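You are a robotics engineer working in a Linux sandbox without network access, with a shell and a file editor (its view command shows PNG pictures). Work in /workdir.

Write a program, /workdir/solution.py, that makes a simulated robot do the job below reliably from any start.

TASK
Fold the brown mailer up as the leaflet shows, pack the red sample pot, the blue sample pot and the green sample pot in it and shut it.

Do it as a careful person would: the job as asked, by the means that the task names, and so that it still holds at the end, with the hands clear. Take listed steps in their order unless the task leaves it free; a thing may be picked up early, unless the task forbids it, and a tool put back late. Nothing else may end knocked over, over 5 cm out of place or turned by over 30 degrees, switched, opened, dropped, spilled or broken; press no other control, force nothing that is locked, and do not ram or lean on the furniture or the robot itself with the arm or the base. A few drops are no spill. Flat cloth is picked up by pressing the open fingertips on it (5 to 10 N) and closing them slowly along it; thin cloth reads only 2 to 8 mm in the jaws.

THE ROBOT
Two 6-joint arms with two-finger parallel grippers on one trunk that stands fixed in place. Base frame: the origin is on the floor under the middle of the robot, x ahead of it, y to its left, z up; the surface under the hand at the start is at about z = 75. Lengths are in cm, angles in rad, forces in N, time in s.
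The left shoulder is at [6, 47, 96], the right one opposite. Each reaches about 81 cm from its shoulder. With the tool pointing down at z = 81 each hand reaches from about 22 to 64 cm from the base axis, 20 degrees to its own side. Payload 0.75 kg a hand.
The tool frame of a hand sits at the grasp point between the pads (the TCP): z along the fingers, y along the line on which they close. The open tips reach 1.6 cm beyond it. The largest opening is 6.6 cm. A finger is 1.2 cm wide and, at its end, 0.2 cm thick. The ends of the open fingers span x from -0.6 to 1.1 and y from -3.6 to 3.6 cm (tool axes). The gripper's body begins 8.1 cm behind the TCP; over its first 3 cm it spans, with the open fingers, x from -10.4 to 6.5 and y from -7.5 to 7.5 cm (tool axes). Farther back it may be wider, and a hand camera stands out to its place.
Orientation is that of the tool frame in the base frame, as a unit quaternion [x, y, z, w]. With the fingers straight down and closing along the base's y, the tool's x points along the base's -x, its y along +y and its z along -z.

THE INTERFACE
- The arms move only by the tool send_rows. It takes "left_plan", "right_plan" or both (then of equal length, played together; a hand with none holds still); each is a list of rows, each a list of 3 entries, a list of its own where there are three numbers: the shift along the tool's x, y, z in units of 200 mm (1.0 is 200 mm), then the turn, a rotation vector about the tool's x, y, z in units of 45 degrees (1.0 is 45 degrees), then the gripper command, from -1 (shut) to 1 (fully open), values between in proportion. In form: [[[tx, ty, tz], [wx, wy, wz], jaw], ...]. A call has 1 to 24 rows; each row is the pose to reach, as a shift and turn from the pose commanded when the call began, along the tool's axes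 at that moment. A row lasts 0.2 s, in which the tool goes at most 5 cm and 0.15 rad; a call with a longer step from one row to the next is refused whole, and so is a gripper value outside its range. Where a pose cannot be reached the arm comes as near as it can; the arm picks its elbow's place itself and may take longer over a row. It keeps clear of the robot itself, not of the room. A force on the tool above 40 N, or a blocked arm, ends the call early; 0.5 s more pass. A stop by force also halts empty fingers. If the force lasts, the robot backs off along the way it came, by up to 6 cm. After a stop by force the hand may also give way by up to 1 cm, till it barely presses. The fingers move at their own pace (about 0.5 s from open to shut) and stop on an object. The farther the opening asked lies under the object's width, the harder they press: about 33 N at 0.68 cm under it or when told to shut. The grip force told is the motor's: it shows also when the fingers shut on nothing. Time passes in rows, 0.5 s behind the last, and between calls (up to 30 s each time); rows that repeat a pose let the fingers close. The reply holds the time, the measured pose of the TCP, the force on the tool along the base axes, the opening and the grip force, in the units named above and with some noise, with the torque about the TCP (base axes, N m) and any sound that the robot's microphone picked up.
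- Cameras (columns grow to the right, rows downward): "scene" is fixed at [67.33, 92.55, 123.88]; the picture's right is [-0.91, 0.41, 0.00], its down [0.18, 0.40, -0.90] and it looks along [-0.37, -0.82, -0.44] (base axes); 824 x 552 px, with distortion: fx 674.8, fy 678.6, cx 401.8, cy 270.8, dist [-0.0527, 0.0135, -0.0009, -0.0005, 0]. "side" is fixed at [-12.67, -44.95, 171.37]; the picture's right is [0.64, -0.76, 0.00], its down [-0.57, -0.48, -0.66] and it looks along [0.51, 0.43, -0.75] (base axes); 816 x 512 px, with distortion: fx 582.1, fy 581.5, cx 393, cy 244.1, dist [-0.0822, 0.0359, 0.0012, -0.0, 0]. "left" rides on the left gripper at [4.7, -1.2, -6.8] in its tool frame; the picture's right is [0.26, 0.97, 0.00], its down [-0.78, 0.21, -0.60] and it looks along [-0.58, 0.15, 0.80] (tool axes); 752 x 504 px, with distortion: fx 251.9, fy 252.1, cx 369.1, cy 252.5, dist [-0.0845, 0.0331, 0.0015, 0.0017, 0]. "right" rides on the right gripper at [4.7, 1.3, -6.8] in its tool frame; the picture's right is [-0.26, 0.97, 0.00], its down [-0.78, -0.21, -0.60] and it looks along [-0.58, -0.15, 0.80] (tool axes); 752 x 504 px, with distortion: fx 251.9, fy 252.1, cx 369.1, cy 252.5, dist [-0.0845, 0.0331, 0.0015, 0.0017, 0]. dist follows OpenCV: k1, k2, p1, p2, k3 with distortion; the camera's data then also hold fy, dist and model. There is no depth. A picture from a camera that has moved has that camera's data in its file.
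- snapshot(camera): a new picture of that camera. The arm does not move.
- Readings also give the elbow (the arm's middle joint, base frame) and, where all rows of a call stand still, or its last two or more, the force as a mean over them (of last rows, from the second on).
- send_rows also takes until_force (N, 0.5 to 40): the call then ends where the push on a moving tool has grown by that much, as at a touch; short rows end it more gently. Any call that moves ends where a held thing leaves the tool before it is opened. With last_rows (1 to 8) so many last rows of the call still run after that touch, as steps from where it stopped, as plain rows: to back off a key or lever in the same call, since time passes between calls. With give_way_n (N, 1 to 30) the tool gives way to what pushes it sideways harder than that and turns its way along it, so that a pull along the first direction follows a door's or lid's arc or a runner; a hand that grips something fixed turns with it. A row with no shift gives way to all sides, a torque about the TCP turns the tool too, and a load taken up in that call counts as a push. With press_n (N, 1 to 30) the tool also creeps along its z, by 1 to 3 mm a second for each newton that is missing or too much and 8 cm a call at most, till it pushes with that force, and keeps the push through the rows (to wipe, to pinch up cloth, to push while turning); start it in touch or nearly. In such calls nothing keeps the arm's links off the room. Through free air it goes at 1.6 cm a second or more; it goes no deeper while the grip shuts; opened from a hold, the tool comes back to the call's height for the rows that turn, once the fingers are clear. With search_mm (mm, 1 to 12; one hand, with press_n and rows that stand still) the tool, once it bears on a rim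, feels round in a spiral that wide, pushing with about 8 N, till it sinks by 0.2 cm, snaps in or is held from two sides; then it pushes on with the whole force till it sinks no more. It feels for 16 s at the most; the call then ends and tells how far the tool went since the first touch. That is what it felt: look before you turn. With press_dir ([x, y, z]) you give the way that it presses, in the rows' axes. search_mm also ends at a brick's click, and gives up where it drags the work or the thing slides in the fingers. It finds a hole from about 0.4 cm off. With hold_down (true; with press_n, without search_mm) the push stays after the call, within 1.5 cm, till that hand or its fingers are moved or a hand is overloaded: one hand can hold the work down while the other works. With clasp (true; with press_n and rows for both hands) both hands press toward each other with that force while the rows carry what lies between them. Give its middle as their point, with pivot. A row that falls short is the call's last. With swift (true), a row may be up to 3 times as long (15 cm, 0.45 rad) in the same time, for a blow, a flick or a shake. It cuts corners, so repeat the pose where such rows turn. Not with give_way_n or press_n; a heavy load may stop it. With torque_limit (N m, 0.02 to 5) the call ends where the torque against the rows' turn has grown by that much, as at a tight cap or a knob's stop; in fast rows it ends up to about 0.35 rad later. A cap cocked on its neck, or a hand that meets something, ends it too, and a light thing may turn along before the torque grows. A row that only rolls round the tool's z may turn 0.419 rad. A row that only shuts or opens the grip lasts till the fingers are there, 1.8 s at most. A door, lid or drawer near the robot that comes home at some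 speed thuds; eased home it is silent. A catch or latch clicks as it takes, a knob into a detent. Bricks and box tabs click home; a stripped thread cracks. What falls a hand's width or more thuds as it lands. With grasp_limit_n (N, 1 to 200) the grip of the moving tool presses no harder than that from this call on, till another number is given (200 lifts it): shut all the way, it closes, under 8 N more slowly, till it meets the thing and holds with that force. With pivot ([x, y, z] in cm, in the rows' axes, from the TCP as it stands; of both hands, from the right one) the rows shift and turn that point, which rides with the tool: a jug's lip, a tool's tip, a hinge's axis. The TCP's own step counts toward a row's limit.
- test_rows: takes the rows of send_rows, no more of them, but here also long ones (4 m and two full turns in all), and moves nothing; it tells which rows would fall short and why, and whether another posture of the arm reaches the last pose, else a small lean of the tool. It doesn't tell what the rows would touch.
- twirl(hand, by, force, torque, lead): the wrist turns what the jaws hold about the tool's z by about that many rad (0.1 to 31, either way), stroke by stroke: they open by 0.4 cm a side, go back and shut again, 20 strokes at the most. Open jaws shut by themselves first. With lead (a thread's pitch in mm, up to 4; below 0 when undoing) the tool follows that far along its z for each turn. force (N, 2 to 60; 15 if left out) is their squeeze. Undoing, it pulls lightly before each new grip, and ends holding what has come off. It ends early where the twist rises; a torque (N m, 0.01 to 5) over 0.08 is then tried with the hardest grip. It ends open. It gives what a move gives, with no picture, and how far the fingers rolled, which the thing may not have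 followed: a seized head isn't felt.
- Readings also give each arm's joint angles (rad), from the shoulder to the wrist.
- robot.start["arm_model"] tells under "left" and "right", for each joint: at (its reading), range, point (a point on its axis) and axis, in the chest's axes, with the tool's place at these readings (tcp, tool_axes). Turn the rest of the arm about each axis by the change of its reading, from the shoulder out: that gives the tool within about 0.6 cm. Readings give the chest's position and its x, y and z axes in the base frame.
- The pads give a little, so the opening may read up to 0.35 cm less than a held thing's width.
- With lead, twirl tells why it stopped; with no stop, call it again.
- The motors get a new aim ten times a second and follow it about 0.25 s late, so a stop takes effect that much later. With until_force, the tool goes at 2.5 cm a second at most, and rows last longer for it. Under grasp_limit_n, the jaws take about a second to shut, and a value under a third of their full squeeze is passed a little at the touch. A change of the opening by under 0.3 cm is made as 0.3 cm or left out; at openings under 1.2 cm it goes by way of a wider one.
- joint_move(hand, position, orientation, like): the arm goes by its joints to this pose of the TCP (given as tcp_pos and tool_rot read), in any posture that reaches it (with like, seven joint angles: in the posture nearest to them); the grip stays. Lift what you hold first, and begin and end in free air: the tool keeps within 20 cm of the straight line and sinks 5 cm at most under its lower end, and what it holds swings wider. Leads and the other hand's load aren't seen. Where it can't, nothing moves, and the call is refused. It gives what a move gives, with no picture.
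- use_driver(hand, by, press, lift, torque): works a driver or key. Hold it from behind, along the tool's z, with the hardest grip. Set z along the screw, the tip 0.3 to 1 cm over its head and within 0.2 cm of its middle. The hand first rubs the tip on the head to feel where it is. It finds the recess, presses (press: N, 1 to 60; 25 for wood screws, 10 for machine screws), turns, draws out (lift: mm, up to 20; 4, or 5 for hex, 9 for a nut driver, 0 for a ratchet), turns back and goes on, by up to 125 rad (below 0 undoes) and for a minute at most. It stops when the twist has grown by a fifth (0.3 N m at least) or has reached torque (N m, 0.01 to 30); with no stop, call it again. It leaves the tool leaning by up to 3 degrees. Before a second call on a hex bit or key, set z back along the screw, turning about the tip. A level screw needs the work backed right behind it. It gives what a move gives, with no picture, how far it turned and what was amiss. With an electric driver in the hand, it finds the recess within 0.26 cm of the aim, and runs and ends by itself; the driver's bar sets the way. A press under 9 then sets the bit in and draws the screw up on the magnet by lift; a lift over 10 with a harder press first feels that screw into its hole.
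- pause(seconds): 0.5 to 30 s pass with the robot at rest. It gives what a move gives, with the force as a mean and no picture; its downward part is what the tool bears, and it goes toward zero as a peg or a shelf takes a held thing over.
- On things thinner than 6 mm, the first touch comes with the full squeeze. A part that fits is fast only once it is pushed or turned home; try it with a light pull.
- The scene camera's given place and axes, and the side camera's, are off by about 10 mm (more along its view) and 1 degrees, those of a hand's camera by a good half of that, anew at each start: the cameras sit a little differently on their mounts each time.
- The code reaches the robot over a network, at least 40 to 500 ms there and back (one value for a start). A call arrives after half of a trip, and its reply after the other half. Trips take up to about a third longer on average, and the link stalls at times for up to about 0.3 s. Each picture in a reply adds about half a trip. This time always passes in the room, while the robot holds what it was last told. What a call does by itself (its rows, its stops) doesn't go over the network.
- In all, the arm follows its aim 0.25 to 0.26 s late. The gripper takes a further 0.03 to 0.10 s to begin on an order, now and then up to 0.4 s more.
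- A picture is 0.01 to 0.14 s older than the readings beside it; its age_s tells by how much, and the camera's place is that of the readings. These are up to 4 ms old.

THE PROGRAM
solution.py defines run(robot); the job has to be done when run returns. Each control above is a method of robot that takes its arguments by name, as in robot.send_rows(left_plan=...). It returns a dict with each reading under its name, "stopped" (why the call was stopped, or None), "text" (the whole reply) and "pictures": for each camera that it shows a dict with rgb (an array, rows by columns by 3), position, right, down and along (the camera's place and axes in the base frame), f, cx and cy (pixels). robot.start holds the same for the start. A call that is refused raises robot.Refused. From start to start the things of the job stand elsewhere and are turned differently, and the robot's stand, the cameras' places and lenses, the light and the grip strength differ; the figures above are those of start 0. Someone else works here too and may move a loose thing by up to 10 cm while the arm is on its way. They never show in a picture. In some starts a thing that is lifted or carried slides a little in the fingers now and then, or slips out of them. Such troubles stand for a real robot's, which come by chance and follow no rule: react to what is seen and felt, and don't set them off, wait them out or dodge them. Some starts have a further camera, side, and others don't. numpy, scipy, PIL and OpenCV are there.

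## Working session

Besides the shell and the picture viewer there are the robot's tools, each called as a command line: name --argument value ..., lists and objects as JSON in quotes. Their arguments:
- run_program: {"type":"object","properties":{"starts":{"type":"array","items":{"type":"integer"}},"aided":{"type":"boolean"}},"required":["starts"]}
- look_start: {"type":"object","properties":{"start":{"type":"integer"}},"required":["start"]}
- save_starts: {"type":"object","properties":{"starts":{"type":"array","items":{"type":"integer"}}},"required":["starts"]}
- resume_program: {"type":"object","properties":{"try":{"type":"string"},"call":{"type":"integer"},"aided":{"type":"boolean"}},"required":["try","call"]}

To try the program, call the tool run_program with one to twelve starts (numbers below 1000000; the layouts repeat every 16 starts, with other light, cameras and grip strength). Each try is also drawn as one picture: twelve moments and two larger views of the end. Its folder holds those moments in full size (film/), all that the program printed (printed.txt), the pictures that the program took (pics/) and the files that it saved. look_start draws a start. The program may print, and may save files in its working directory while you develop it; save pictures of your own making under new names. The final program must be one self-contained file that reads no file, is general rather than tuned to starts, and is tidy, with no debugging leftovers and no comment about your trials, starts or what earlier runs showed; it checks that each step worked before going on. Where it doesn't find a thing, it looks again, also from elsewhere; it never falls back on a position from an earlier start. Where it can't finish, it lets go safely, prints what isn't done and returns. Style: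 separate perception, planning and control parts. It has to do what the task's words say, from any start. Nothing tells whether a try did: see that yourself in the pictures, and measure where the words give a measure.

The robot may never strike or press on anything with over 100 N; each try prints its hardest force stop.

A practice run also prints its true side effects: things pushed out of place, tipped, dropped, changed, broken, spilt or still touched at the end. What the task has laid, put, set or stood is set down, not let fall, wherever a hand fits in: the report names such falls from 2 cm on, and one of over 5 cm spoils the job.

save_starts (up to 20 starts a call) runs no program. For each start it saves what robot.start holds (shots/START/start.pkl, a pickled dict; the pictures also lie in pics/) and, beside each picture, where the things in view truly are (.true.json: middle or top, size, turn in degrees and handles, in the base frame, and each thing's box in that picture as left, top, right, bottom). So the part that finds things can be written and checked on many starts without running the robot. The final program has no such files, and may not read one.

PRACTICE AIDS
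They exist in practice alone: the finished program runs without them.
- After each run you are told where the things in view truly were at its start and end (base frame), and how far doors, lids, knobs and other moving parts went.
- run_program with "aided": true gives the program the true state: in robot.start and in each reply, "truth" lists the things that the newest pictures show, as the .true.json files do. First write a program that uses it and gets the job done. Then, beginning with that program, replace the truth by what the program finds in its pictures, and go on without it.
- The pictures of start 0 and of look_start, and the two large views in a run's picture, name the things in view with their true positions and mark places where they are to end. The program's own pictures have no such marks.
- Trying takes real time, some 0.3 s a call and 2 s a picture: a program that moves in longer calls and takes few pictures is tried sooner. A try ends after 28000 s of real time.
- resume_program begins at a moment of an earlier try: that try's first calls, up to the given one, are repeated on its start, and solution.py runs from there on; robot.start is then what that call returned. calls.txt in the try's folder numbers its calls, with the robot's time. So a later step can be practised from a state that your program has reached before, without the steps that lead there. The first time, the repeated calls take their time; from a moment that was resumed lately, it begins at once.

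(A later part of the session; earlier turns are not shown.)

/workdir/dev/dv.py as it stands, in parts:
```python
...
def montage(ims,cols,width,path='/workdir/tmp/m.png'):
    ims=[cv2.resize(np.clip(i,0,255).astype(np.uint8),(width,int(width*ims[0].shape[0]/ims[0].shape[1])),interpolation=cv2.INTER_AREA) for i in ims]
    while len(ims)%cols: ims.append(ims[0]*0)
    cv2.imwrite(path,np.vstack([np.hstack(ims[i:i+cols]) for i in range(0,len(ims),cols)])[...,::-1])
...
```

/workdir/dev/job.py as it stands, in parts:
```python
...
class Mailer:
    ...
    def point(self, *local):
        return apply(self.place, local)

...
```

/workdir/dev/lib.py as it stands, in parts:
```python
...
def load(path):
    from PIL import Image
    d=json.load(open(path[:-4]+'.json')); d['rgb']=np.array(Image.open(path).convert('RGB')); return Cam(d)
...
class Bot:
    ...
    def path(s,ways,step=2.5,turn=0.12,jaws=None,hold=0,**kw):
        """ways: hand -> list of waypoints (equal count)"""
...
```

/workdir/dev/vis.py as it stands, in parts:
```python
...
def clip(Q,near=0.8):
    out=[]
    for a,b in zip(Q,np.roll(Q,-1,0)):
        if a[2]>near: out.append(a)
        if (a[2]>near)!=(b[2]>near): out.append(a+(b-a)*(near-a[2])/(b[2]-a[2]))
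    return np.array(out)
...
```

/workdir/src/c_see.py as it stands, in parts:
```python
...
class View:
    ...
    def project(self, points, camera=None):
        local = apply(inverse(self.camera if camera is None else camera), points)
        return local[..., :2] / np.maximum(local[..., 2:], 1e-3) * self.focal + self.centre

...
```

```bash
cd /workdir && for r in 054_start3 055_start3 056_start3 057_start3 058_start3 059_start3; do echo "#### $r"; grep -v "^  \[.*settle" runs/$r/log.txt | cut -c1-170 | sed -e 's/TRUE.*tilt/T/' -e 's/front=90//' -e 's/lbe=[-0-9]* lfe=[-0-9]*//' | tail -32; done
```

```text
#### 054_start3
  [284] st2 F=0.1 [-3.1, -9.1, 0.8] r tip [ 0.3 -9.8  9.7] err [ 0.7 -0.4  0.2] felt [0. 1. 0.] w 2.83
   T8  back=81  rbe=96 rfe=96 ro=80 rt=43 ri=4
  [286] st3 F=0.1 [-3.8, -11.9, 0.2] r tip [ 0.1 -8.   8.9] err [ 0.9 -0.4  0.4] felt [0. 1. 0.] w 3.79
   T8  back=81  rbe=96 rfe=96 ro=90 rt=51 ri=6
  [288] st4 F=0.1 [-3.6, -10.5, 3.0] r tip [ 0.  -7.6  8. ] err [ 1.  -0.5  0.4] felt [-1. -0.  1.] w 4.37
   T8  back=81  rbe=96 rfe=96 ro=90 rt=63 ri=8
  [290] st5 F=0.2 [-2.5, -10.6, 3.0] r tip [-0.1 -7.4  6.8] err [ 1.1 -0.5  0.4] felt [ 0.  1. -0.] w 4.66
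   T8  back=82  rbe=97 rfe=96 ro=90 rt=77 ri=13
  [292] st6 F=0.1 [-0.3, -5.2, 5.0] r tip [-0.2 -7.2  5.7] err [ 1.2 -0.7  0.3] felt [-0.  0. -1.] w 4.66
   T8  back=82  rbe=97 rfe=96 ro=91 rt=79 ri=28
  [294] st7 F=0.6 [-1.9, -3.8, 3.5] r tip [-0.3 -7.9  4.2] err [ 1.3 -0.2  0.8] felt [ 0.  0. -0.] w 4.39
   T8  back=82  rbe=93 rfe=96 ro=90 rt=80 ri=54
  [296] st8 F=0.6 [0.1, 3.9, 4.3] r tip [-0.2 -8.5  3. ] err [1.2 0.3 1.2] felt [-1. -1.  1.] w 3.89
   T8  back=83  rbe=89 rfe=93 ro=88 rt=82 ri=70
  [298] held F=0.3 [-2.3, -3.6, 2.9] r tip [-0.2 -8.7  2.7] err [1.2 0.5 1.5] felt [-1. -1.  1.] w 3.89
   T7  back=84  rbe=89 rfe=92 ro=89 rt=86 ri=71
  [300] st9 F=1.3 [1.3, 3.0, 5.0] r tip [-0.6 -8.7  1.7] err [1.6 0.4 1.6] felt [-1. -1.  1.] w 2.83
   T7  back=84  rbe=89 rfe=90 ro=89 rt=86 ri=79
  [302] st10 F=9.8 [-0.6, 0.1, 14.3] r tip [-0.8 -8.6  1.6] err [1.8 0.  1. ] felt [ 1.  1. -3.] w 1.9
   T7  back=84  rbe=89 rfe=90 ro=89 rt=80 ri=89
  [304] send_rows stopped in row 3 (right hand): the held thing left the tool; the commanded pose is now the measured one []
  [305] st11 F=2.2 [3.8, 9.2, 1.7] r tip [-0.9 -9.1  1.1] err [1.9 0.2 1.3] felt [-0. -1. -1.] w 1.08
   T7  back=84  rbe=90 rfe=90 ro=90 rt=79 ri=101
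  [307] sq8 F=10.8 [-1.0, -0.6, 1.5] r tip [-1.  -9.2  1. ] err [2.  0.2 1.3] felt [-0. -0.  0.] w 0.89
   T7  back=84  rbe=90 rfe=90 ro=90 rt=80 ri=101
  [309] send_rows None ['heard: click, click']
  [309] p20 F=11.3 [2.4, 10.8, 12.2] r tip [-1.4 -9.3  1. ] err [2.4 0.3 1.3] felt [ 0. -2. -6.] w 0.89
   T7  back=87  rbe=90 rfe=90 ro=90 rt=80 ri=100
  [311] full F=11.0 [1.9, 9.5, 11.2] r tip [-1.2 -9.3  1.1] err [2.2 0.3 1.3] felt [ 0. -2. -5.] w 0.89
   T7  back=88  rbe=90 rfe=90 ro=90 rt=80 ri=100
  [320] look#20 m=1.00 e=195 [34.6 13.7 -1.9] tilt [1.9 3.8] front=102 back=86  rbe=95 rfe=92 ro=89 rt=90 ri=90 | T4  back=88
== roll2 done: call 321 t=635 cpu=2
#### 055_start3
  [304] wait F=10.6 [-0.1, 2.5, 0.1] r tip [-0.1 -9.   2.1] err [1.1 0.  0.7] felt [-0. -1.  1.] w 0.89
        [83.7, 89.6, 90.0, 70.3, 109.8]
  [306] p10 F=10.7 [0.6, 5.5, 5.7] r tip [-0.3 -9.1  2. ] err [1.3 0.1 0.7] felt [-0. -1.  1.] w 0.89
        [83.7, 89.6, 89.9, 70.8, 109.3]
  [308] p15 F=10.4 [1.6, 3.5, 9.7] r tip [-0.4 -9.1  2. ] err [1.4 0.2 0.7] felt [-0. -1. -2.] w 0.89
        [83.7, 89.5, 89.8, 73.9, 106.3]
  [310] p20 F=11.6 [7.6, 11.0, 13.0] r tip [-0.6 -9.3  1.9] err [1.6 0.3 0.9] felt [-1. -2. -3.] w 0.89
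        [83.7, 89.5, 89.8, 76.3, 103.9]
  [312] full F=11.4 [4.4, 10.0, 13.3] r tip [-0.7 -9.3  1.8] err [1.7 0.4 1. ] felt [-1. -2. -2.] w 0.89
        [83.7, 89.5, 89.7, 78.9, 101.4]
  [321] look#1 m=1.00 e=208 [34.7 13.9 -1. ] tilt [-0.9  4.7] front=102 back=82  rbe=95 rfe=92 ro=90 rt=90 ri=90 | T6 front=87 back=8
== roll2 done: call 322 t=634 cpu=2
  place [34.65 13.66 -1.  ]
  [339] grip r tip [-5.8  0.8  3.2] err [-0.1  0.   0.3] felt [-1. -3.  4.] w 0.19
  [346] look#2 m=1.00 e=228 [34.5 13.5 -0.6] tilt [-7.   3.4] front=102 back=83  rbe=95 rfe=92 ro=90 rt=90 ri=90 | T8 front=83 back=8
  [353] look#3 m=1.00 e=227 [34.4 13.4 -0.7] tilt [-0.3  9. ] front=102 back=84  rbe=95 rfe=92 ro=90 rt=90 ri=90 | T9  back=8
  [364] pinched F=0.7 l tip [5.3 6.7 2.8] err [-0.3 -0.  -0.1] felt [-0.  0.  0.] w 1.08
  [372] look#4 m=0.99 e=203 [34.4 13.3 -0.6] tilt [-1.2  6.6] front=102 back=92  rbe=95 rfe=92 ro=90 rt=90 ri=90 | T6  back=
  [379] look#5 m=0.99 e=232 [34.7 13.9  0.3] tilt [-5. 13.] front=102 back=91  rbe=95 rfe=92 ro=90 rt=90 ri=90 | T14 front=84 back=9
  [386] look#6 m=0.99 e=215 [34.2 13.5 -0.4] tilt [-0.5  9.7] front=102 back=91  rbe=95 rfe=92 ro=90 rt=90 ri=90 | T9  back=
== step7 done: call 387 t=744 cpu=2
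  [397] pinched F=1.3 l tip [-5.3  6.7  2.5] err [ 0.2 -0.   0.2] felt [ 0. -1. -1.] w 1.2
  [404] look#7 m=0.99 e=223 [34.1 13.3 -0.2] tilt [-2.3  7.2] front=84 back=93  rbe=95 rfe=92 ro=90 rt=90 ri=90 | T7  back=
  [412] look#8 m=0.99 e=242 [34.7 13.8 -0.1] tilt [-2.6 11.9] front=84 back=90  rbe=95 rfe=92 ro=90 rt=90 ri=90 | T12 front=86 back
== step8 done: call 413 t=797 cpu=1
  [428] look#9 m=0.99 e=263 [34.6 14.1  0.2] tilt [-2.4 11.7] front=84 back=91  lo=54 lt=29 li=5 rbe=95 rfe=92 ro=90 rt=90 ri=90 | TRUE [34.8, 13.7] -1.0 til
== j.raise_strip(1) done: call 429 t=837 cpu=1
  place [34.61 14.1   0.2 ]
  [444] grip r tip [-6.  -2.9  3.4] err [ 0.1 -0.1  0.1] felt [-1. -2.  4.] w 0.19
  [452] look#10 m=0.98 e=283 [34.7 12.7  0.1] tilt [-4.9  0.4] front=84 back=90  lo=54 lt=29 li=5 rbe=95 rfe=92 ro=90 rt=90 ri=90 | TRUE [34.8, 12.1] 0.0 til
  [460] look#11 m=0.98 e=258 [34.3 14.2  0.2] tilt [-2.2 -0. ] front=84 back=91  lo=54 lt=29 li=5 rbe=95 rfe=92 ro=90 rt=90 ri=90 | TRUE [34.5, 13.5] 0.0 til
== j.lower_side(1) done: call 461 t=886 cpu=1
#### 056_start3
== loud done: call 275 t=568 cpu=0
  [276] change r tip [ -3.6 -10.1  21. ] err [0.1 0.1 0.2] felt [-0. -1.  2.] w 1.34
  [279] reach r tip [  1.1 -16.1   9.2] err [-0.1  0.1 -0.1] felt [-0.  0. -0.] w 1.34
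  [280] change r tip [  1.  -15.9   9.3] err [-0.  -0.1 -0.1] felt [-0. -0. -0.] w 1.34
  [281] change r tip [  0.9 -16.    9.1] err [ 0.1 -0.   0. ] felt [ 0.  0. -0.] w 1.34
  [283] roll_stri r tip [-0.3 -8.4  2.8] err [1.3 0.1 1.4] felt [-0. -1. -1.] w 3.86
  [285] roll_stri r tip [-0.8 -9.   0.8] err [1.8 0.  1.5] felt [ 1.  0. -4.] w 1.13
  [287] change r tip [-1.1 -9.1  0.7] err [2.1 0.2 1.6] felt [-1. -3. -3.] w 0.84
  [288] change r tip [-1.3 -9.3  0.7] err [2.3 0.3 1.7] felt [-0. -3. -5.] w 0.84
  [289] send_rows None ["right hand out of reach, approached as far as the arm can: row 1 (row 1: the arm would meet the robot's body; short by 0.5 cm and 0.017 rad)"]
FAILED <function tail.<locals>.f at 0x7fc94d194ea0> Trouble('a move was stopped: out of reach') ['roll_strip:1989', 'change:1467', 'g:42', 'follow:1464', 'play:1459']
   T7  back=83  rbe=90 rfe=90 ro=90 rt=73 ri=107
#### 057_start3
  [293] send_rows None ["right hand out of reach, approached as far as the arm can: row 1 (row 1: the arm would meet the robot's body; short by 3.1 cm and 0.035 rad)"]
FAILED j.let_go(R); j.look_from(-1) Trouble('a move was stopped: out of reach') ['g:94', 'let_go:1627', 'shift:1470', 'g:42', 'follow:1464', 'play:1459']
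   T7  back=83  rbe=90 rfe=90 ro=90 rt=73 ri=106
#### 058_start3
  [282] 230 F=0.5 [0.9, 2.7, 3.9] r tip [-0.1 -8.4  3.4] err [1.1 0.1 1. ] felt [-1. -1.  1.] w 3.55
        [82.1, 89.2, 88.5, 76.4, 76.3]
  [284] held F=0.6 [-0.9, -0.2, 3.0] r tip [-0.1 -8.7  3. ] err [1.1 0.4 1.4] felt [-1. -1.  1.] w 3.55
        [82.7, 89.3, 88.7, 77.9, 80.2]
  [286] send_rows stopped in row 7 (right hand): the held thing left the tool; the commanded pose is now the measured one []
  [287] 270 F=1.4 [-0.9, -0.5, 0.2] r tip [-0.5 -9.1  1.8] err [1.5 0.1 0.9] felt [-1. -2.  2.] w 1.1
        [83.1, 89.6, 89.9, 72.8, 107.3]
  [290] 15 F=9.9 [0.7, 6.3, 9.7] r tip [-0.7 -9.2  1.8] err [1.7 0.2 0.9] felt [-0. -2. -2.] w 0.89
        [83.2, 89.5, 89.8, 73.9, 106.3]
  [292] 18 F=10.0 [3.0, 7.3, 10.9] r tip [-0.9 -9.3  1.7] err [1.9 0.4 1. ] felt [-1. -2. -2.] w 0.89
        [83.3, 89.5, 89.8, 75.8, 104.4]
  [302] look#6 m=1.00 e=230 [34.6 13.7 -1.2] tilt [-2.8  3.9] front=102 back=83  rbe=95 rfe=92 ro=52 rt=40 ri=67 | T6 front=87 back=8
FAILED <function roll.<locals>.roll at 0x7ff0a6b94ea0> AssertionError() []
   T6 front=87 back=83  rbe=87 rfe=89 ro=52 rt=45 ri=62
#### 059_start3
  [282] 230 F=0.6 [-0.6, -1.8, 3.5] r tip [-0.  -8.5  3.3] err [1.  0.2 1.1] felt [-1. -2.  2.] w 3.62
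        [82.4, 89.2, 88.6, 79.0, 75.4]
  [284] held F=0.6 [-1.5, -1.4, 2.8] r tip [-0.1 -8.7  3.1] err [1.1 0.3 1.3] felt [-1. -2.  2.] w 3.62
        [83.1, 89.3, 88.7, 81.5, 76.3]
  [286] send_rows stopped in row 7 (right hand): the held thing left the tool; the commanded pose is now the measured one []
  [287] 270 F=9.2 [0.0, 0.5, 0.1] r tip [-0.3 -8.9  2.2] err [ 1.3 -0.1  0.5] felt [-1. -2.  1.] w 1.01
        [83.2, 89.6, 89.9, 69.4, 108.9]
  [290] 12 F=9.7 [6.1, 10.6, 10.4] r tip [-0.4 -9.1  2.1] err [0.3 0.2 0.1] felt [-1. -2. -1.] w 0.91
        [83.2, 89.5, 89.8, 74.0, 106.1]
  [292] 15 F=11.2 [7.2, 11.3, 11.4] r tip [-0.9 -9.2  1.8] err [0.4 0.1 0.2] felt [-1. -2. -2.] w 0.94
        [83.3, 89.5, 89.8, 76.3, 103.9]
  [294] 4 F=9.8 [1.3, 1.7, -4.8] r tip [-0.9 -9.2  1.8] err [ 0.1 -0.   0. ] felt [-1. -1.  1.] w 0.94
        [83.4, 89.5, 89.8, 77.1, 103.2]
  [296] open F=0.1 [-1.7, -1.2, -3.4] r tip [-0.8 -9.1  1.9] err [-0.1 -0.1 -0.1] felt [-1. -1.  2.] w 3.05
        [83.4, 89.5, 89.7, 76.4, 102.8]
  [304] look#8 m=1.00 e=209 [34.5 13.8 -1.8] tilt [-0.1  7. ] front=102 back=84  rbe=95 rfe=92 ro=90 rt=90 ri=90 | T7  back=8
== roll done: call 305 t=630 cpu=1
  [312] over F=25.2 [1.2, 2.6, 2.1] r tip [ 0.6 -8.7  7.6] err [-0.1 -0.1 -0. ] felt [-0. -0. -0.] w 0.0
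        [83.4, 89.5, 89.7, 76.4, 102.8]
  [315] send_rows None ['heard: click, click']
  [315] 10 F=25.8 [4.0, -0.1, 14.6] r tip [ 0.2 -9.1  6.6] err [0.3 0.2 0.1] felt [-0. -0. -4.] w 0.0
        [85.2, 89.4, 89.6, 80.8, 98.5]
  [319] up F=25.2 [-0.4, -1.9, -4.4] r tip [ 0.1 -8.7 10.9] err [0.1 0.2 0.7] felt [ 0.  1. -1.] w 0.0
        [87.9, 89.5, 89.6, 80.8, 98.5]
== press done: call 321 t=652 cpu=0
```

```bash
cd /workdir && cat src/c_see.py | sed -n 1,262p
```

```text
# ======================================================================================
# Perception
# ======================================================================================

def sample(image, pixels):
    flat = pixels.reshape(-1, 2).astype(np.float32)
    padded = np.zeros((-(-len(flat) // 1024) * 1024 or 1024, 2), np.float32)
    padded[:len(flat)] = flat
    values = cv2.remap(np.asarray(image, np.float32), padded.reshape(-1, 1024, 2), None, cv2.INTER_LINEAR)
    return values.reshape(len(padded), *image.shape[2:])[:len(flat)].reshape(*pixels.shape[:-1], *image.shape[2:])


class View:
    """An undistorted, white-balanced picture with its camera's pose."""

    def __init__(self, picture):
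        self.focal = np.array([picture["f"], picture.get("fy", picture["f"])])
        self.centre = np.array([picture["cx"], picture["cy"]])
        U, _, V = np.linalg.svd(np.c_[picture["right"], picture["down"], picture["along"]])
        self.camera = pose(U @ V, picture["position"])
        K = np.array([[self.focal[0], 0, self.centre[0]], [0, self.focal[1], self.centre[1]], [0, 0, 1]])
        lens = np.array(picture.get("dist", np.zeros(5)), float)
        rgb = cv2.undistort(np.ascontiguousarray(picture["rgb"]), K, lens)
        self.shape = rgb.shape[:2]
        seen = cv2.undistort(np.full(self.shape, 255, np.uint8), K, lens)
        self.valid = cv2.erode(seen, np.ones((3, 3), np.uint8), borderValue=0) > 250
        smooth = cv2.GaussianBlur(rgb.astype(np.float32), (0, 0), 0.8)
        light = smooth.mean(2)
        tint = smooth / (light[..., None] + 1)
        grey = ((light > np.percentile(light, 40)) & (light < 245) & self.valid
                & (np.abs(tint[..., 0] - tint[..., 2]) < 0.25))
        self.rgb = smooth / np.median(tint[grey], 0)
        red, green, blue = self.rgb.transpose(2, 0, 1)
        self.light = self.rgb.mean(2)
        self.amber = red - blue
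        self.warmth = self.amber / (red + blue + 12)
        hue = (red - green) / np.maximum(self.amber, 1)
        self.card = (self.warmth > 0.085) & (hue > 0.2) & (hue < 0.8) & self.valid
        self.white = 1.25 * np.median(self.light[self.card]) if self.card.sum() > 3000 else np.median(self.light[grey])
        self.bare = (self.warmth < 0.05) & (self.light > 0.45 * self.white) & self.valid

    def hide(self, balls):
        """Where the robot is in the way, the picture tells nothing of what lies behind."""
        pixels = np.stack(np.meshgrid(*(np.arange(2, size, 4) for size in self.shape[::-1])), -1)
        points = self.on_plane(pixels.reshape(-1, 2), TABLE)
        hidden = out_of_sight(self.camera[:3, 3], points, balls) & (apply(inverse(self.camera), points)[:, 2] > 0)
        hidden = cv2.dilate(hidden.reshape(pixels.shape[:2]).astype(np.uint8), np.ones((3, 3), np.uint8))
        self.bare &= cv2.resize(hidden, self.shape[::-1], interpolation=cv2.INTER_NEAREST) == 0
        return self

    def project(self, points, camera=None):
        local = apply(inverse(self.camera if camera is None else camera), points)
        return local[..., :2] / np.maximum(local[..., 2:], 1e-3) * self.focal + self.centre

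    def on_plane(self, pixels, z):
        pixels = np.asarray(pixels, float)
        rays = np.concatenate([(pixels - self.centre) / self.focal, np.ones_like(pixels[..., :1])], -1)
        rays = rays @ self.camera[:3, :3].T
        return self.camera[:3, 3] + rays * (z - self.camera[2, 3]) / rays[..., 2:]

    def pixel_rate(self, points, normals, camera):
        """How fast the pixels move along their normals as the points move."""
        local = apply(inverse(camera), points)
        rate = normals * self.focal / local[:, 2:]
        return np.c_[rate, -(rate * local[:, :2]).sum(1) / local[:, 2]] @ camera[:3, :3].T

    def normals(self, points, tangents, camera):
        """Pixels of points on an edge, the edge's normals there and its length in pixels per cm."""
        pixels = self.project(points, camera)
        along = (self.project(points + 0.05 * tangents, camera) - pixels) / 0.05
        size = np.linalg.norm(along, axis=1) + 1e-9
        return pixels, along[:, ::-1] * [1, -1] / size[:, None], size


def profiles(pixels, normals, reach):
    """Offsets, and the pixels at these offsets along each normal."""
    offsets = np.arange(-reach - 3, reach + 4.0)
    return offsets, pixels[:, None] + offsets[:, None] * normals[:, None]


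def step_position(values, offsets, best):
    """Where exactly each profile rises, round its best index."""
    window = values[np.arange(len(values))[:, None], best[:, None] + np.arange(7)]
    rise = np.maximum(np.diff(window), 0) ** 2
    return offsets[best] + 0.5 + (rise * np.arange(6)).sum(1) / (rise.sum(1) + 1e-9)


def robust_step(jacobian, errors, prior, sigmas, reach):
    """One damped step of a fit that shrugs off wrong edges; also gives the fit's information."""
    step, damping = np.zeros(len(sigmas)), np.diag(1 / sigmas ** 2)
    for i in range(6):
        scale = max(0.6, reach / (3 + 2 * i))
        weights = 1 / (1 + ((errors - jacobian @ step) / scale) ** 2) / scale ** 2 / 6
        information = jacobian.T @ (weights[:, None] * jacobian) + damping
        step = np.linalg.solve(information, jacobian.T @ (weights * errors) - damping @ prior)
    return step, information


def sigmas_of(cm, degrees):
    return np.r_[np.broadcast_to(cm, 3), np.radians(np.broadcast_to(degrees, 3))]


# ---- the hand cameras on their mounts

def finger_edges(view, mount, width):
    """Points on the fingertips' outline (tip frame), their pixels and outward normals."""
    points, tangents, inside = [], [], []
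    for finger in (1, -1):
        near, far = np.array([0.5, finger * width / 2, 0]), np.array([-0.5, finger * width / 2, 0])
        outer = near + [0, finger * 0.15, 0]
        outer_way, far_way = np.array([0.21, finger * 0.411, -1]), np.array([-0.339, finger * 0.088, -1])
        for start, way, shares in ((outer, outer_way, np.linspace(0.2, 3, 12)), (far, far_way, np.linspace(0.2, 3, 12)),
                                   (far, near - far, np.linspace(0.15, 0.85, 8))):
            points += [start + way * share for share in shares]
            tangents += [way] * len(shares)
            inside += [(outer + far + outer_way + far_way) / 2] * len(shares)
    pixels, normals, _ = view.normals(np.array(points), np.array(tangents), mount)
    outward = np.sign(((pixels - view.project(inside, mount)) * normals).sum(1))
    return np.array(points), pixels, normals * outward[:, None]


def find_mount(view, nominal, width):
    """The camera's pose in the tip frame, from the open fingers in its picture; None if they don't show."""
    points, _, normals = finger_edges(view, nominal, width)
    steps = np.arange(-1.8, 1.81, 0.2)
    shifts = np.stack(np.meshgrid(steps, steps, steps), -1).reshape(-1, 3)
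    pixels = view.project(points[None] - shifts[:, None], nominal)
    log_red = np.log(cv2.GaussianBlur(view.rgb[..., 0], (0, 0), 1.5) + 10)
    contrast = np.clip(sample(log_red, pixels + 4 * normals) - sample(log_red, pixels - 4 * normals), -0.5, 0.5)
    mount = shifted(nominal, shifts[np.argmax(contrast.mean(1) - 0.01 * (shifts ** 2).sum(1))])
    for reach in (8, 5, 3, 3):
        points, pixels, normals = finger_edges(view, mount, width)
        offsets, line = profiles(pixels, normals, reach)
        red = sample(view.rgb[..., 0], line)
        rise = (red[:, 4:-2] - red[:, 2:-4]) / (red[:, 4:-2] + red[:, 2:-4] + 10)
        errors, found = step_position(red, offsets, rise.argmax(1)), rise.max(1) > 0.1
        rate = view.pixel_rate(points, normals, mount)
        jacobian = -np.c_[rate, np.cross(points - mount[:3, 3], rate)]
        step, _ = robust_step(jacobian[found], errors[found], difference(mount, nominal), sigmas_of(0.6, 0.5), reach)
        mount = nudged(mount, step)
    return mount if np.mean(found & (np.abs(errors) < 1)) > 0.6 else None


# ---- the mailer

def in_front(corners, near=0.8):
    """The part of a polygon (camera frame) that lies before the lens."""
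    kept = []
    for a, b in zip(corners, np.roll(corners, -1, 0)):
        if a[2] > near:
            kept.append(a)
        if (a[2] > near) != (b[2] > near):
            kept.append(a + (b - a) * (near - a[2]) / (b[2] - a[2]))
    return np.array(kept)


def silhouette(view, mailer, camera):
    mask, to_camera = np.zeros(view.shape, np.uint8), inverse(camera)
    for name, panel in PANELS.items():
        for z in (-CARD / 2, 0, CARD / 2):
            corners = in_front(apply(to_camera @ mailer.frames[name], at_height(panel.corners, z)))
            if len(corners) > 2:
                cv2.fillPoly(mask, [np.round(view.project(corners, np.eye(4)) * 8).astype(np.int32)], 1, 8, 3)
    return cv2.morphologyEx(mask, cv2.MORPH_CLOSE, np.ones((3, 3), np.uint8))


RIM_OWNERS = np.concatenate([[name] * len(panel.rim) for name, panel in PANELS.items()])
RIM_CARRIERS = {hinge: np.array([carried_by(hinge, name) for name in RIM_OWNERS]) for hinge in PANELS}


def outline(view, mailer, camera):
    """The model's rim points on its silhouette: their indices, places, pixels and outward normals."""
    mask = silhouette(view, mailer, camera).astype(np.float32)
    points = np.vstack([apply(mailer.frames[name], panel.rim) for name, panel in PANELS.items()])
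    tangents = np.vstack([panel.along @ mailer.frames[name][:3, :3].T for name, panel in PANELS.items()])
    pixels, normals, size = view.normals(points, tangents, camera)
    ahead, behind = sample(mask, pixels + 2.5 * normals), sample(mask, pixels - 2.5 * normals)
    normals[ahead > behind] *= -1
    twins = pixels.reshape(-1, 2, 2)[:, ::-1].reshape(-1, 2)
    depth = apply(inverse(camera), points)[:, 2]
    keep = ((np.abs(ahead - behind) > 0.9) & (((pixels - twins) * normals).sum(1) >= 0) & (depth > 2)
            & (pixels > 3).all(1) & (pixels < np.array(view.shape[::-1]) - 4).all(1)
            & (size * depth / view.focal[0] > 0.24))
    return np.flatnonzero(keep), points[keep], pixels[keep], normals[keep]


def card_edges(view, pixels, normals, reach):
    """How far along each normal the brown ends against a bare background, and whether it does."""
    offsets, line = profiles(pixels, normals, reach)
    amber, card, warmth, light, valid = (sample(image, line) for image in
                                         (view.amber, view.card, view.warmth, view.light, view.valid))
    drop = (amber[:, 2:-4] - amber[:, 4:-2]) / np.maximum(amber[:, :-6], 4)
    good = ((card[:, :-6] > 0.5) & (warmth[:, 6:] < 0.5 * warmth[:, :-6]) & (valid[:, 6:] > 0.99)
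            & (light[:, 6:] > 0.33 * view.white) & (drop > 0.2))
    best = np.argmax(np.where(good, np.minimum(drop, 0.6) - 0.25 * np.abs(offsets[3:-3]) / reach, -9), 1)
    return step_position(-amber, offsets, best), good.any(1)


STANDING = sigmas_of([5, 5, 0.02], [0.1, 0.1, 15])
HELD = sigmas_of([1, 1, 0.5], 3)
FIXED = sigmas_of(0.001, 0.001)
KNOWN_CAMERA, LOOSE_CAMERA = sigmas_of(0.08, 0.3), sigmas_of(3, 10)
Fit = namedtuple("Fit", "mailer cameras match edges spread")


def fit_mailer(views, guess, hinges=None, freedom=STANDING, camera_slack=KNOWN_CAMERA,
               reaches=(25, 20, 12, 8, 5, 3, 3)):
    """Fits the model's outline to the pictures; hinges maps the free creases to how unsure they are."""
    hinges = hinges or {}
    mailer, cameras, own = guess, [view.camera for view in views], 6 + len(hinges)
    sigmas = np.r_[freedom, list(hinges.values()), np.tile(camera_slack, len(views))]
    for reach in reaches:
        jacobians, errors, hits = [], [], 0
        for i, (view, camera) in enumerate(zip(views, cameras)):
            index, points, pixels, normals = outline(view, mailer, camera)
            error, found = card_edges(view, pixels, normals, reach)
            rate = view.pixel_rate(points, normals, camera)
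            J = np.zeros((len(points), len(sigmas)))
            J[:, :6] = np.c_[rate, np.cross(points - mailer.place[:3, 3], rate)]
            for k, name in enumerate(hinges):
                frame, panel = mailer.frames[name], PANELS[name]
                swing = np.cross(frame[:3, :3] @ panel.axis, points - apply(frame, panel.hinge))
                J[:, 6 + k] = np.radians((rate * swing).sum(1)) * RIM_CARRIERS[name][index]
            J[:, own + 6 * i:own + 6 * i + 6] = -np.c_[rate, np.cross(points - camera[:3, 3], rate)]
            jacobians.append(J[found])
            errors.append(error[found])
            hits += np.sum(found & (np.abs(error) < 1.5))
        prior = np.r_[difference(mailer.place, guess.place), [mailer.angles[n] - guess.angles[n] for n in hinges],
                      np.ravel([difference(camera, view.camera) for camera, view in zip(cameras, views)])]
        step, information = robust_step(np.vstack(jacobians), np.concatenate(errors), prior, sigmas, reach)
        mailer = Mailer(nudged(mailer.place, step[:6]),
                        mailer.angles | {name: mailer.angles[name] + step[6 + k] for k, name in enumerate(hinges)})
        cameras = [nudged(camera, change) for camera, change in zip(cameras, step[own:].reshape(-1, 6))]
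    spread = np.sqrt(np.diag(np.linalg.inv(information)))
    match = min(agreement(view, mailer, camera) for view, camera in zip(views, cameras))
    return Fit(mailer, cameras, match, hits, dict(zip(hinges, spread[6:])) | {"place": spread[:3].max()})


def agreement(view, mailer, camera):
    """The share of the model's silhouette, and of the card close round it, on which the picture agrees."""
    mask = silhouette(view, mailer, camera)
    outside = cv2.distanceTransform(1 - mask, cv2.DIST_L2, 3)
    core = cv2.erode(mask, np.ones((5, 5), np.uint8))
    label = in_front(apply(inverse(camera) @ mailer.frames["lid"], at_height(LABEL, 0)))
    if len(label) > 2 and apply(inverse(mailer.frames["lid"]), camera[:3, 3])[2] < 0:
        cv2.fillPoly(core, [np.round(view.project(label, np.eye(4))).astype(np.int32)], 0)
    core = core > 0
    right = np.sum(core & view.card)
    return right / (right + np.sum(core & view.bare) + np.sum(view.card & (outside > 2.5) & (outside < 15)) + 1)


def search_mailer(view, guess, span, turn, step):
    """Slides and turns the model over the table till it covers the most brown."""
    evidence = cv2.GaussianBlur(view.card.astype(np.float32) - view.bare, (0, 0), 2)
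    points = guess.points(rims=False)[::3] - guess.place[:3, 3]
    steps = np.arange(-span, span + 0.01, step)
    centres = guess.place[:3, 3] + at_height(np.stack(np.meshgrid(steps, steps), -1).reshape(-1, 2), 0)
    best = (-np.inf, None)
    for angle in np.arange(-turn, turn + 0.01, 4 * step):
        R = rot_z(np.radians(angle))
        scores = sample(evidence, view.project(centres[:, None] + points @ R.T)).mean(1)
        if scores.max() > best[0]:
```

```bash
cd /workdir && grep -v "settle" runs/068_start39/log.txt | cut -c1-230 | sed -e 's/TRUE//' | tail -32; cat dev/dv.py
```

```text
  [332] look#24 m=1.00 e=260 [35.1 15.4 -0.4] z78.5 tilt [ -1. -13.] front=91 back=84 lbe=5 lt=12 rbe=98 rfe=-17 |  [34.5, 15.8, 78.4] 1.0 tilt13 front=90 back=82 lbe=5 lfe=5 lo=2 lt=6 li=5 rbe=67 rfe=-17
== step4 done: call 333 t=628 cpu=2
  [343] pinched F=1.7 r tip [-5.4 -6.6  2.5] err [ 0.3 -0.1  0.2] felt [ 0. -1.  1.] w 1.22
  [350] look#25 m=0.99 e=243 [34.9 15.5 -0.1] z78.2 tilt [ -2.  -11.8] front=88 back=84 lbe=5 lt=12 rbe=98 rfe=92 |  [34.6, 15.8, 78.2] 1.0 tilt12 front=89 back=82 lbe=5 lfe=5 lo=2 lt=5 li=5 rbe=67 rfe=95
== step5 done: call 351 t=669 cpu=0
  [367] look#26 m=1.00 e=311 [34.7 15.6 -0.4] z77.6 tilt [-2.5 -9.9] front=89 back=75 lbe=5 lt=12 rbe=98 rfe=92 ro=51 rt=21 ri=10 |  [34.5, 15.9, 77.8] 0.0 tilt10 front=88 back=74 lbe=5 lfe=5 lo=3 lt=4 li=5 rbe=74 rfe=95 ro=50
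  place [34.71 15.49 -0.44]
  [379] grip F=33 l tip [-6.   3.1  3.5] err [ 0.1 -0.1 -0. ] felt [0. 0. 1.] w 0.18
  [386] look#27 m=1.00 e=276 [34.5 15.1 -0.3] z76.1 tilt [-6.4  3. ] front=89 back=75 lbe=5 rbe=98 rfe=92 ro=49 rt=22 ri=10 |  [34.2, 15.2, 76.1] 0.0 tilt6 front=84 back=74 lbe=5 lfe=5 rbe=73 rfe=95 ro=49 rt=30
  [391] look#28 m=1.00 e=225 [34.4 15.3 -0.9] z76.4 tilt [-0.6  8.4] front=89 back=75 lbe=5 rbe=98 rfe=92 ro=48 rt=24 ri=10 |  [34.0, 15.6, 76.5] -1.0 tilt8 front=90 back=74 lbe=5 lfe=5 rbe=73 rfe=95 ro=48 rt=30
  [413] look#29 m=1.00 e=277 [34.4 15.2 -1.6] z76.3 tilt [-0.1  6.6] front=89 back=80 lbe=5 rbe=98 rfe=92 ro=49 rt=44 ri=56 |  [33.8, 15.6, 76.3] -1.0 tilt7 front=90 back=80 lbe=5 lfe=5 rbe=78 rfe=92 ro=50 rt=32 ri=66
Trouble: the right wall does not stay rolled in.
  !! [413] t=802 lock_side
    [33.8, 15.6, 76.3] -1.0 tilt7 front=90 back=80 lbe=5 lfe=5 rbe=78 rfe=92 ro=50 rt=32 ri=66
  [427] look#31 m=0.99 e=300 [34.5 14.9 -2.2] z75.1 tilt [-0.  0.] front=87 back=80 lbe=5 rbe=98 rfe=92 ro=47 rt=44 ri=55 |  [34.0, 15.4, 75.1] -2.0 tilt0 front=89 back=79 lbe=5 lfe=5 rbe=78 rfe=92 ro=50 rt=32 ri=66
  place [34.51 14.83 -2.24]
  [436] grip F=34 l tip [-5.9  3.   3.3] err [0.  0.  0.2] felt [-1.  2.  3.] w 0.18
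  [443] look#32 m=1.00 e=227 [34.4 14.9 -1.9] z76.6 tilt [-0.4  8.3] front=88 back=80 lbe=5 rbe=98 rfe=92 ro=49 rt=48 ri=54 |  [34.2, 15.4, 76.6] -2.0 tilt9 front=88 back=79 lbe=5 lfe=5 rbe=78 rfe=92 ro=49 rt=32 ri=66
  [465] look#33 m=1.00 e=275 [34.8 15.2 -1.7] z76.2 tilt [-0.3  6.5] front=87 back=89 lbe=5 rbe=98 rfe=92 ro=48 rt=44 ri=49 |  [34.1, 15.6, 76.3] -1.0 tilt7 front=90 back=89 lbe=5 lfe=5 rbe=86 rfe=95 ro=52 rt=15 ri=68
Trouble: the right wall does not stay rolled in.
  !! [465] t=898 lock_side
    [34.1, 15.6, 76.3] -1.0 tilt7 front=90 back=89 lbe=5 lfe=5 rbe=86 rfe=95 ro=52 rt=15 ri=68
  [479] look#35 m=0.99 e=314 [34.7 15.1 -0.8] z75.1 tilt [-0. -0.] front=86 back=85 lbe=5 rbe=98 rfe=92 ro=45 rt=41 ri=48 |  [34.2, 15.5, 75.1] -1.0 tilt0 front=88 back=84 lbe=5 lfe=5 rbe=86 rfe=95 ro=52 rt=15 ri=67
  place [34.74 14.96 -0.8 ]
  [488] grip F=34 l tip [-5.9  3.   3.4] err [ 0.  -0.   0.1] felt [-1.  2.  2.] w 0.18
  [494] look#36 m=1.00 e=268 [34.6 15.1 -0.5] z76.5 tilt [-0.3  8.7] front=86 back=84 lbe=5 rbe=98 rfe=92 ro=49 rt=41 ri=45 |  [34.2, 15.3, 76.5] -1.0 tilt8 front=90 back=83 lbe=5 lfe=5 rbe=86 rfe=95 ro=52 rt=15 ri=67
  [514] look#37 m=1.00 e=267 [34.5 14.9 -1.7] z76.3 tilt [-0.8  7.5] front=88 back=86 lbe=5 rbe=98 rfe=92 ro=50 rt=49 ri=68 |  [33.9, 15.1, 76.4] -1.0 tilt7 front=90 back=86 lbe=5 lfe=5 rbe=86 rfe=89 ro=52 rt=52 ri=64
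Trouble: the right wall does not stay rolled in.
  !! [514] t=990 lock_side
    [33.9, 15.1, 76.3] -1.0 tilt7 front=90 back=86 lbe=5 lfe=5 rbe=86 rfe=89 ro=52 rt=52 ri=64
FAILED <function steps.<locals>.stage.<locals>.f at 0x7f687a688cc0> Trouble('gave up') []
    [34.1, 15.2, 75.1] -1.0 tilt0 front=90 back=84 lbe=5 lfe=5 rbe=86 rfe=89 ro=52 rt=52 ri=64
"""development helpers"""
import sys,pickle,json,glob,time,os
sys.path.insert(0,'/workdir/dev')
from job import *
np.set_printoptions(precision=2,suppress=True,linewidth=170)
def start(i): return pickle.load(open(f'/workdir/shots/{i}/start.pkl','rb'))
def truth(i):
    T={}
    for f in glob.glob(f'/workdir/shots/{i}/pics/*.true.json'):
        for t in json.load(open(f))['things']: T[t['name']]=t
    return T
def true_place(t): return on_table(*t['centre'][:2],t['yaw']+90)
def xyh(M): return np.array([M[0,3],M[1,3],heading_of(M)])
def montage(ims,cols,width,path='/workdir/tmp/m.png'):
    ims=[cv2.resize(np.clip(i,0,255).astype(np.uint8),(width,int(width*ims[0].shape[0]/ims[0].shape[1])),interpolation=cv2.INTER_AREA) for i in ims]
    while len(ims)%cols: ims.append(ims[0]*0)
    cv2.imwrite(path,np.vstack([np.hstack(ims[i:i+cols]) for i in range(0,len(ims),cols)])[...,::-1])
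def draw(v,m,cam=None,wire=True):
    cam=v.camera if cam is None else cam
    im=np.ascontiguousarray(np.clip(v.rgb*min(2.5,150/v.white),0,255).astype(np.uint8))
    if wire:
        for n,p in PANELS.items():
            c=in_front(apply(inverse(cam)@m.frames[n],at_height(p.corners,0)))
            if len(c)>2: cv2.polylines(im,[np.round(v.project(c,np.eye(4))*8).astype(np.int32)],True,(0,200,255),1,cv2.LINE_AA,3)
    _,W,p,n=outline(v,m,cam); e,ok=card_edges(v,p,n,3)
    for q,o in zip(p,ok): cv2.circle(im,tuple((q*8).astype(int)),9,(0,255,0) if o else (255,0,0),-1,cv2.LINE_AA,3)
    return im
def near(ways,angles,lim=0.8,rmin=0.0):
    """closest panel per gripper part"""
    m=Mailer(np.eye(4),angles); trees={n:cKDTree(m.points([n])) for n in PANELS}; out=[]
    for i,w in enumerate(ways):
        b=gripper_balls(w.pose,w.width); k=np.arange(len(b)); parts={'f+':(GRIPPER[:,4]>0)&(b[:,3]>rmin),'f-':(GRIPPER[:,4]<0)&(b[:,3]>rmin),'rail':(k>=FINGER_BALLS)&(k<FINGER_BALLS+14),'cam':(k>=FINGER_BALLS+14)&(k<FINGER_BALLS+18),'dum':(k>=FINGER_BALLS+18)&(k<FINGER_BALLS+23),'wr':k>=FINGER_BALLS+23}
        s=[f'{p}/{n}:{g:.1f}' for p,sel in parts.items() for n,t in trees.items() if (g:=(t.query(b[sel,:3])[0]-b[sel,3]).min()-0.15)<lim]
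        if s: print(i,*s)
def why(room,hand,ways,others=None):
    """components of a path's margin, for each posture"""
    for q in hand.arm.postures(ways[0].pose):
        c=np.full(5,99.); q0=q; msg=''
        for i,way in enumerate([ways[0],*subdivide(ways[0],ways[1:],5.0,0.3)]):
            f=hand.posture(way.pose,q)
            if f is None or np.abs(f-q).max()>0.9: msg=f'breaks at {i}: {q} -> {hand.arm.postures(way.pose)}'; break
            q=f; b=hand.arm.balls(q,way.width)
            c=np.minimum(c,[15*hand.within_limits(q),7*abs(q[4])-0.5,room.fixed_gap(b,False),room.FAR-(b[:,0]+b[:,3]).max(),99 if others is None else room.ball_gap(b,others)])
        print('  ',hand.name,q0.round(1),'lim/sing/fixed/far/other',c.round(1),msg[:150])
```

```bash
cd /workdir && sed -n 262,300p src/c_see.py; ls runs/068_start39 | tr '\n' ' ' | cut -c1-900; ls runs/068_start39/pics | wc -l; cat > tmp/a1.py <<'E'
import sys; sys.path.insert(0,'/workdir/dev')
from dv import *
ims=[]
for r,n in (('39',24),('39',26),('39',29),('39',33)):
    v,a=pickle.load(open(f'/workdir/runs/068_start{r}/look{n:03d}.pkl','rb'))
    im=np.clip(v.rgb*min(2.5,170/v.white),0,255)
    c=v.project(a[0][0].point(0,-3,4)).astype(int); x0=int(np.clip(c[0]-180,0,752-360)); y0=int(np.clip(c[1]-135,0,504-270))
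    ims.append(im[y0:y0+270,x0:x0+360])
montage(ims,2,720)
E
python3 tmp/a1.py
```

```text
        if scores.max() > best[0]:
            best = (scores.max(), pose(R @ guess.place[:3, :3], centres[scores.argmax()]))
    return guess.placed(best[1])


def recognise(view, guesses, hinges, freedom):
    """The best fit from any of the guesses; where none is good, it is sought farther off and with looser creases."""
    def best(fits):
        return max(enumerate(fits), key=lambda pair: pair[1].match - 0.003 * (pair[0] > 0))[1]
    fit = best([fit_mailer([view], guess, hinges, freedom) for guess in guesses])
    if fit.match < 0.97:
        moved = [search_mailer(view, guess, span=14, turn=40, step=1.25) for guess in guesses]
        fit = best([fit, *(fit_mailer([view], guess, hinges, freedom) for guess in moved)])
    if fit.match < 0.97:
        loose = {name: 8 for name in PANELS if name in ("front", "lid", "tuck") or name.endswith(("ear", "wing"))}
        fit = best([fit, fit_mailer([view], fit.mailer, loose | hinges, freedom)])
    return fit


def locate_camera(view, blank):
    """The pose of a hand's camera in the flat blank's frame, or None where the blank doesn't show well."""
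    for span in (0, 5, 12):
        seen = search_mailer(view, blank, span, turn=2 * span, step=1.25)
        fit = fit_mailer([view], seen, freedom=FIXED, camera_slack=LOOSE_CAMERA,
                         reaches=(40, 40, 30, 20, 12, 8, 5, 3, 3, 3))
        if fit.match > 0.96 and fit.edges > 100:
            return inverse(seen.place) @ fit.cameras[0]
    return None


def fit_offsets(arms, shots, guess):
    """The joints' zero offsets and the blank's place, from (hand, joint readings, tip pose on the blank).

    Also gives how badly each shot fits: about 1 for a good one."""
    def misfits(x):
        place, rows = on_table(*x[12:]), []
        for name, readings, tip in shots:
            i = 6 * HANDS.index(name)
            change = difference(arms[name].forward(readings + x[i:i + 6]) @ inverse(tip), place)
calls.txt fail.pkl film film.png fit001.pkl fit002.pkl log.txt look003.pkl look004.pkl look005.pkl look006.pkl look007.pkl look008.pkl look009.pkl look010.pkl look011.pkl look013.pkl look014.pkl look015.pkl look016.pkl look017.pkl look018.pkl look019.pkl look020.pkl look021.pkl look022.pkl look023.pkl look024.pkl look025.pkl look026.pkl look027.pkl look028.pkl look029.pkl look031.pkl look032.pkl look033.pkl look035.pkl look036.pkl look037.pkl o001.jpg o002.jpg o003.jpg o004.jpg o005.jpg o006.jpg o007.jpg o008.jpg o009.jpg o010.jpg o011.jpg o012.jpg o013.jpg o014.jpg o015.jpg o016.jpg o017.jpg o018.jpg o019.jpg o020.jpg o021.jpg o022.jpg o023.jpg o024.jpg o025.jpg o026.jpg o027.jpg o028.jpg o029.jpg o030.jpg o031.jpg o032.jpg o033.jpg o034.jpg o035.jpg o036.jpg o037.jpg o038.jpg o039.jpg pics printed.txt s1.pkl s228.pkl s298.pkl s333.pkl s351.pkl s48.pkl s53.pkl settle.txt solution.py t16
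118
```

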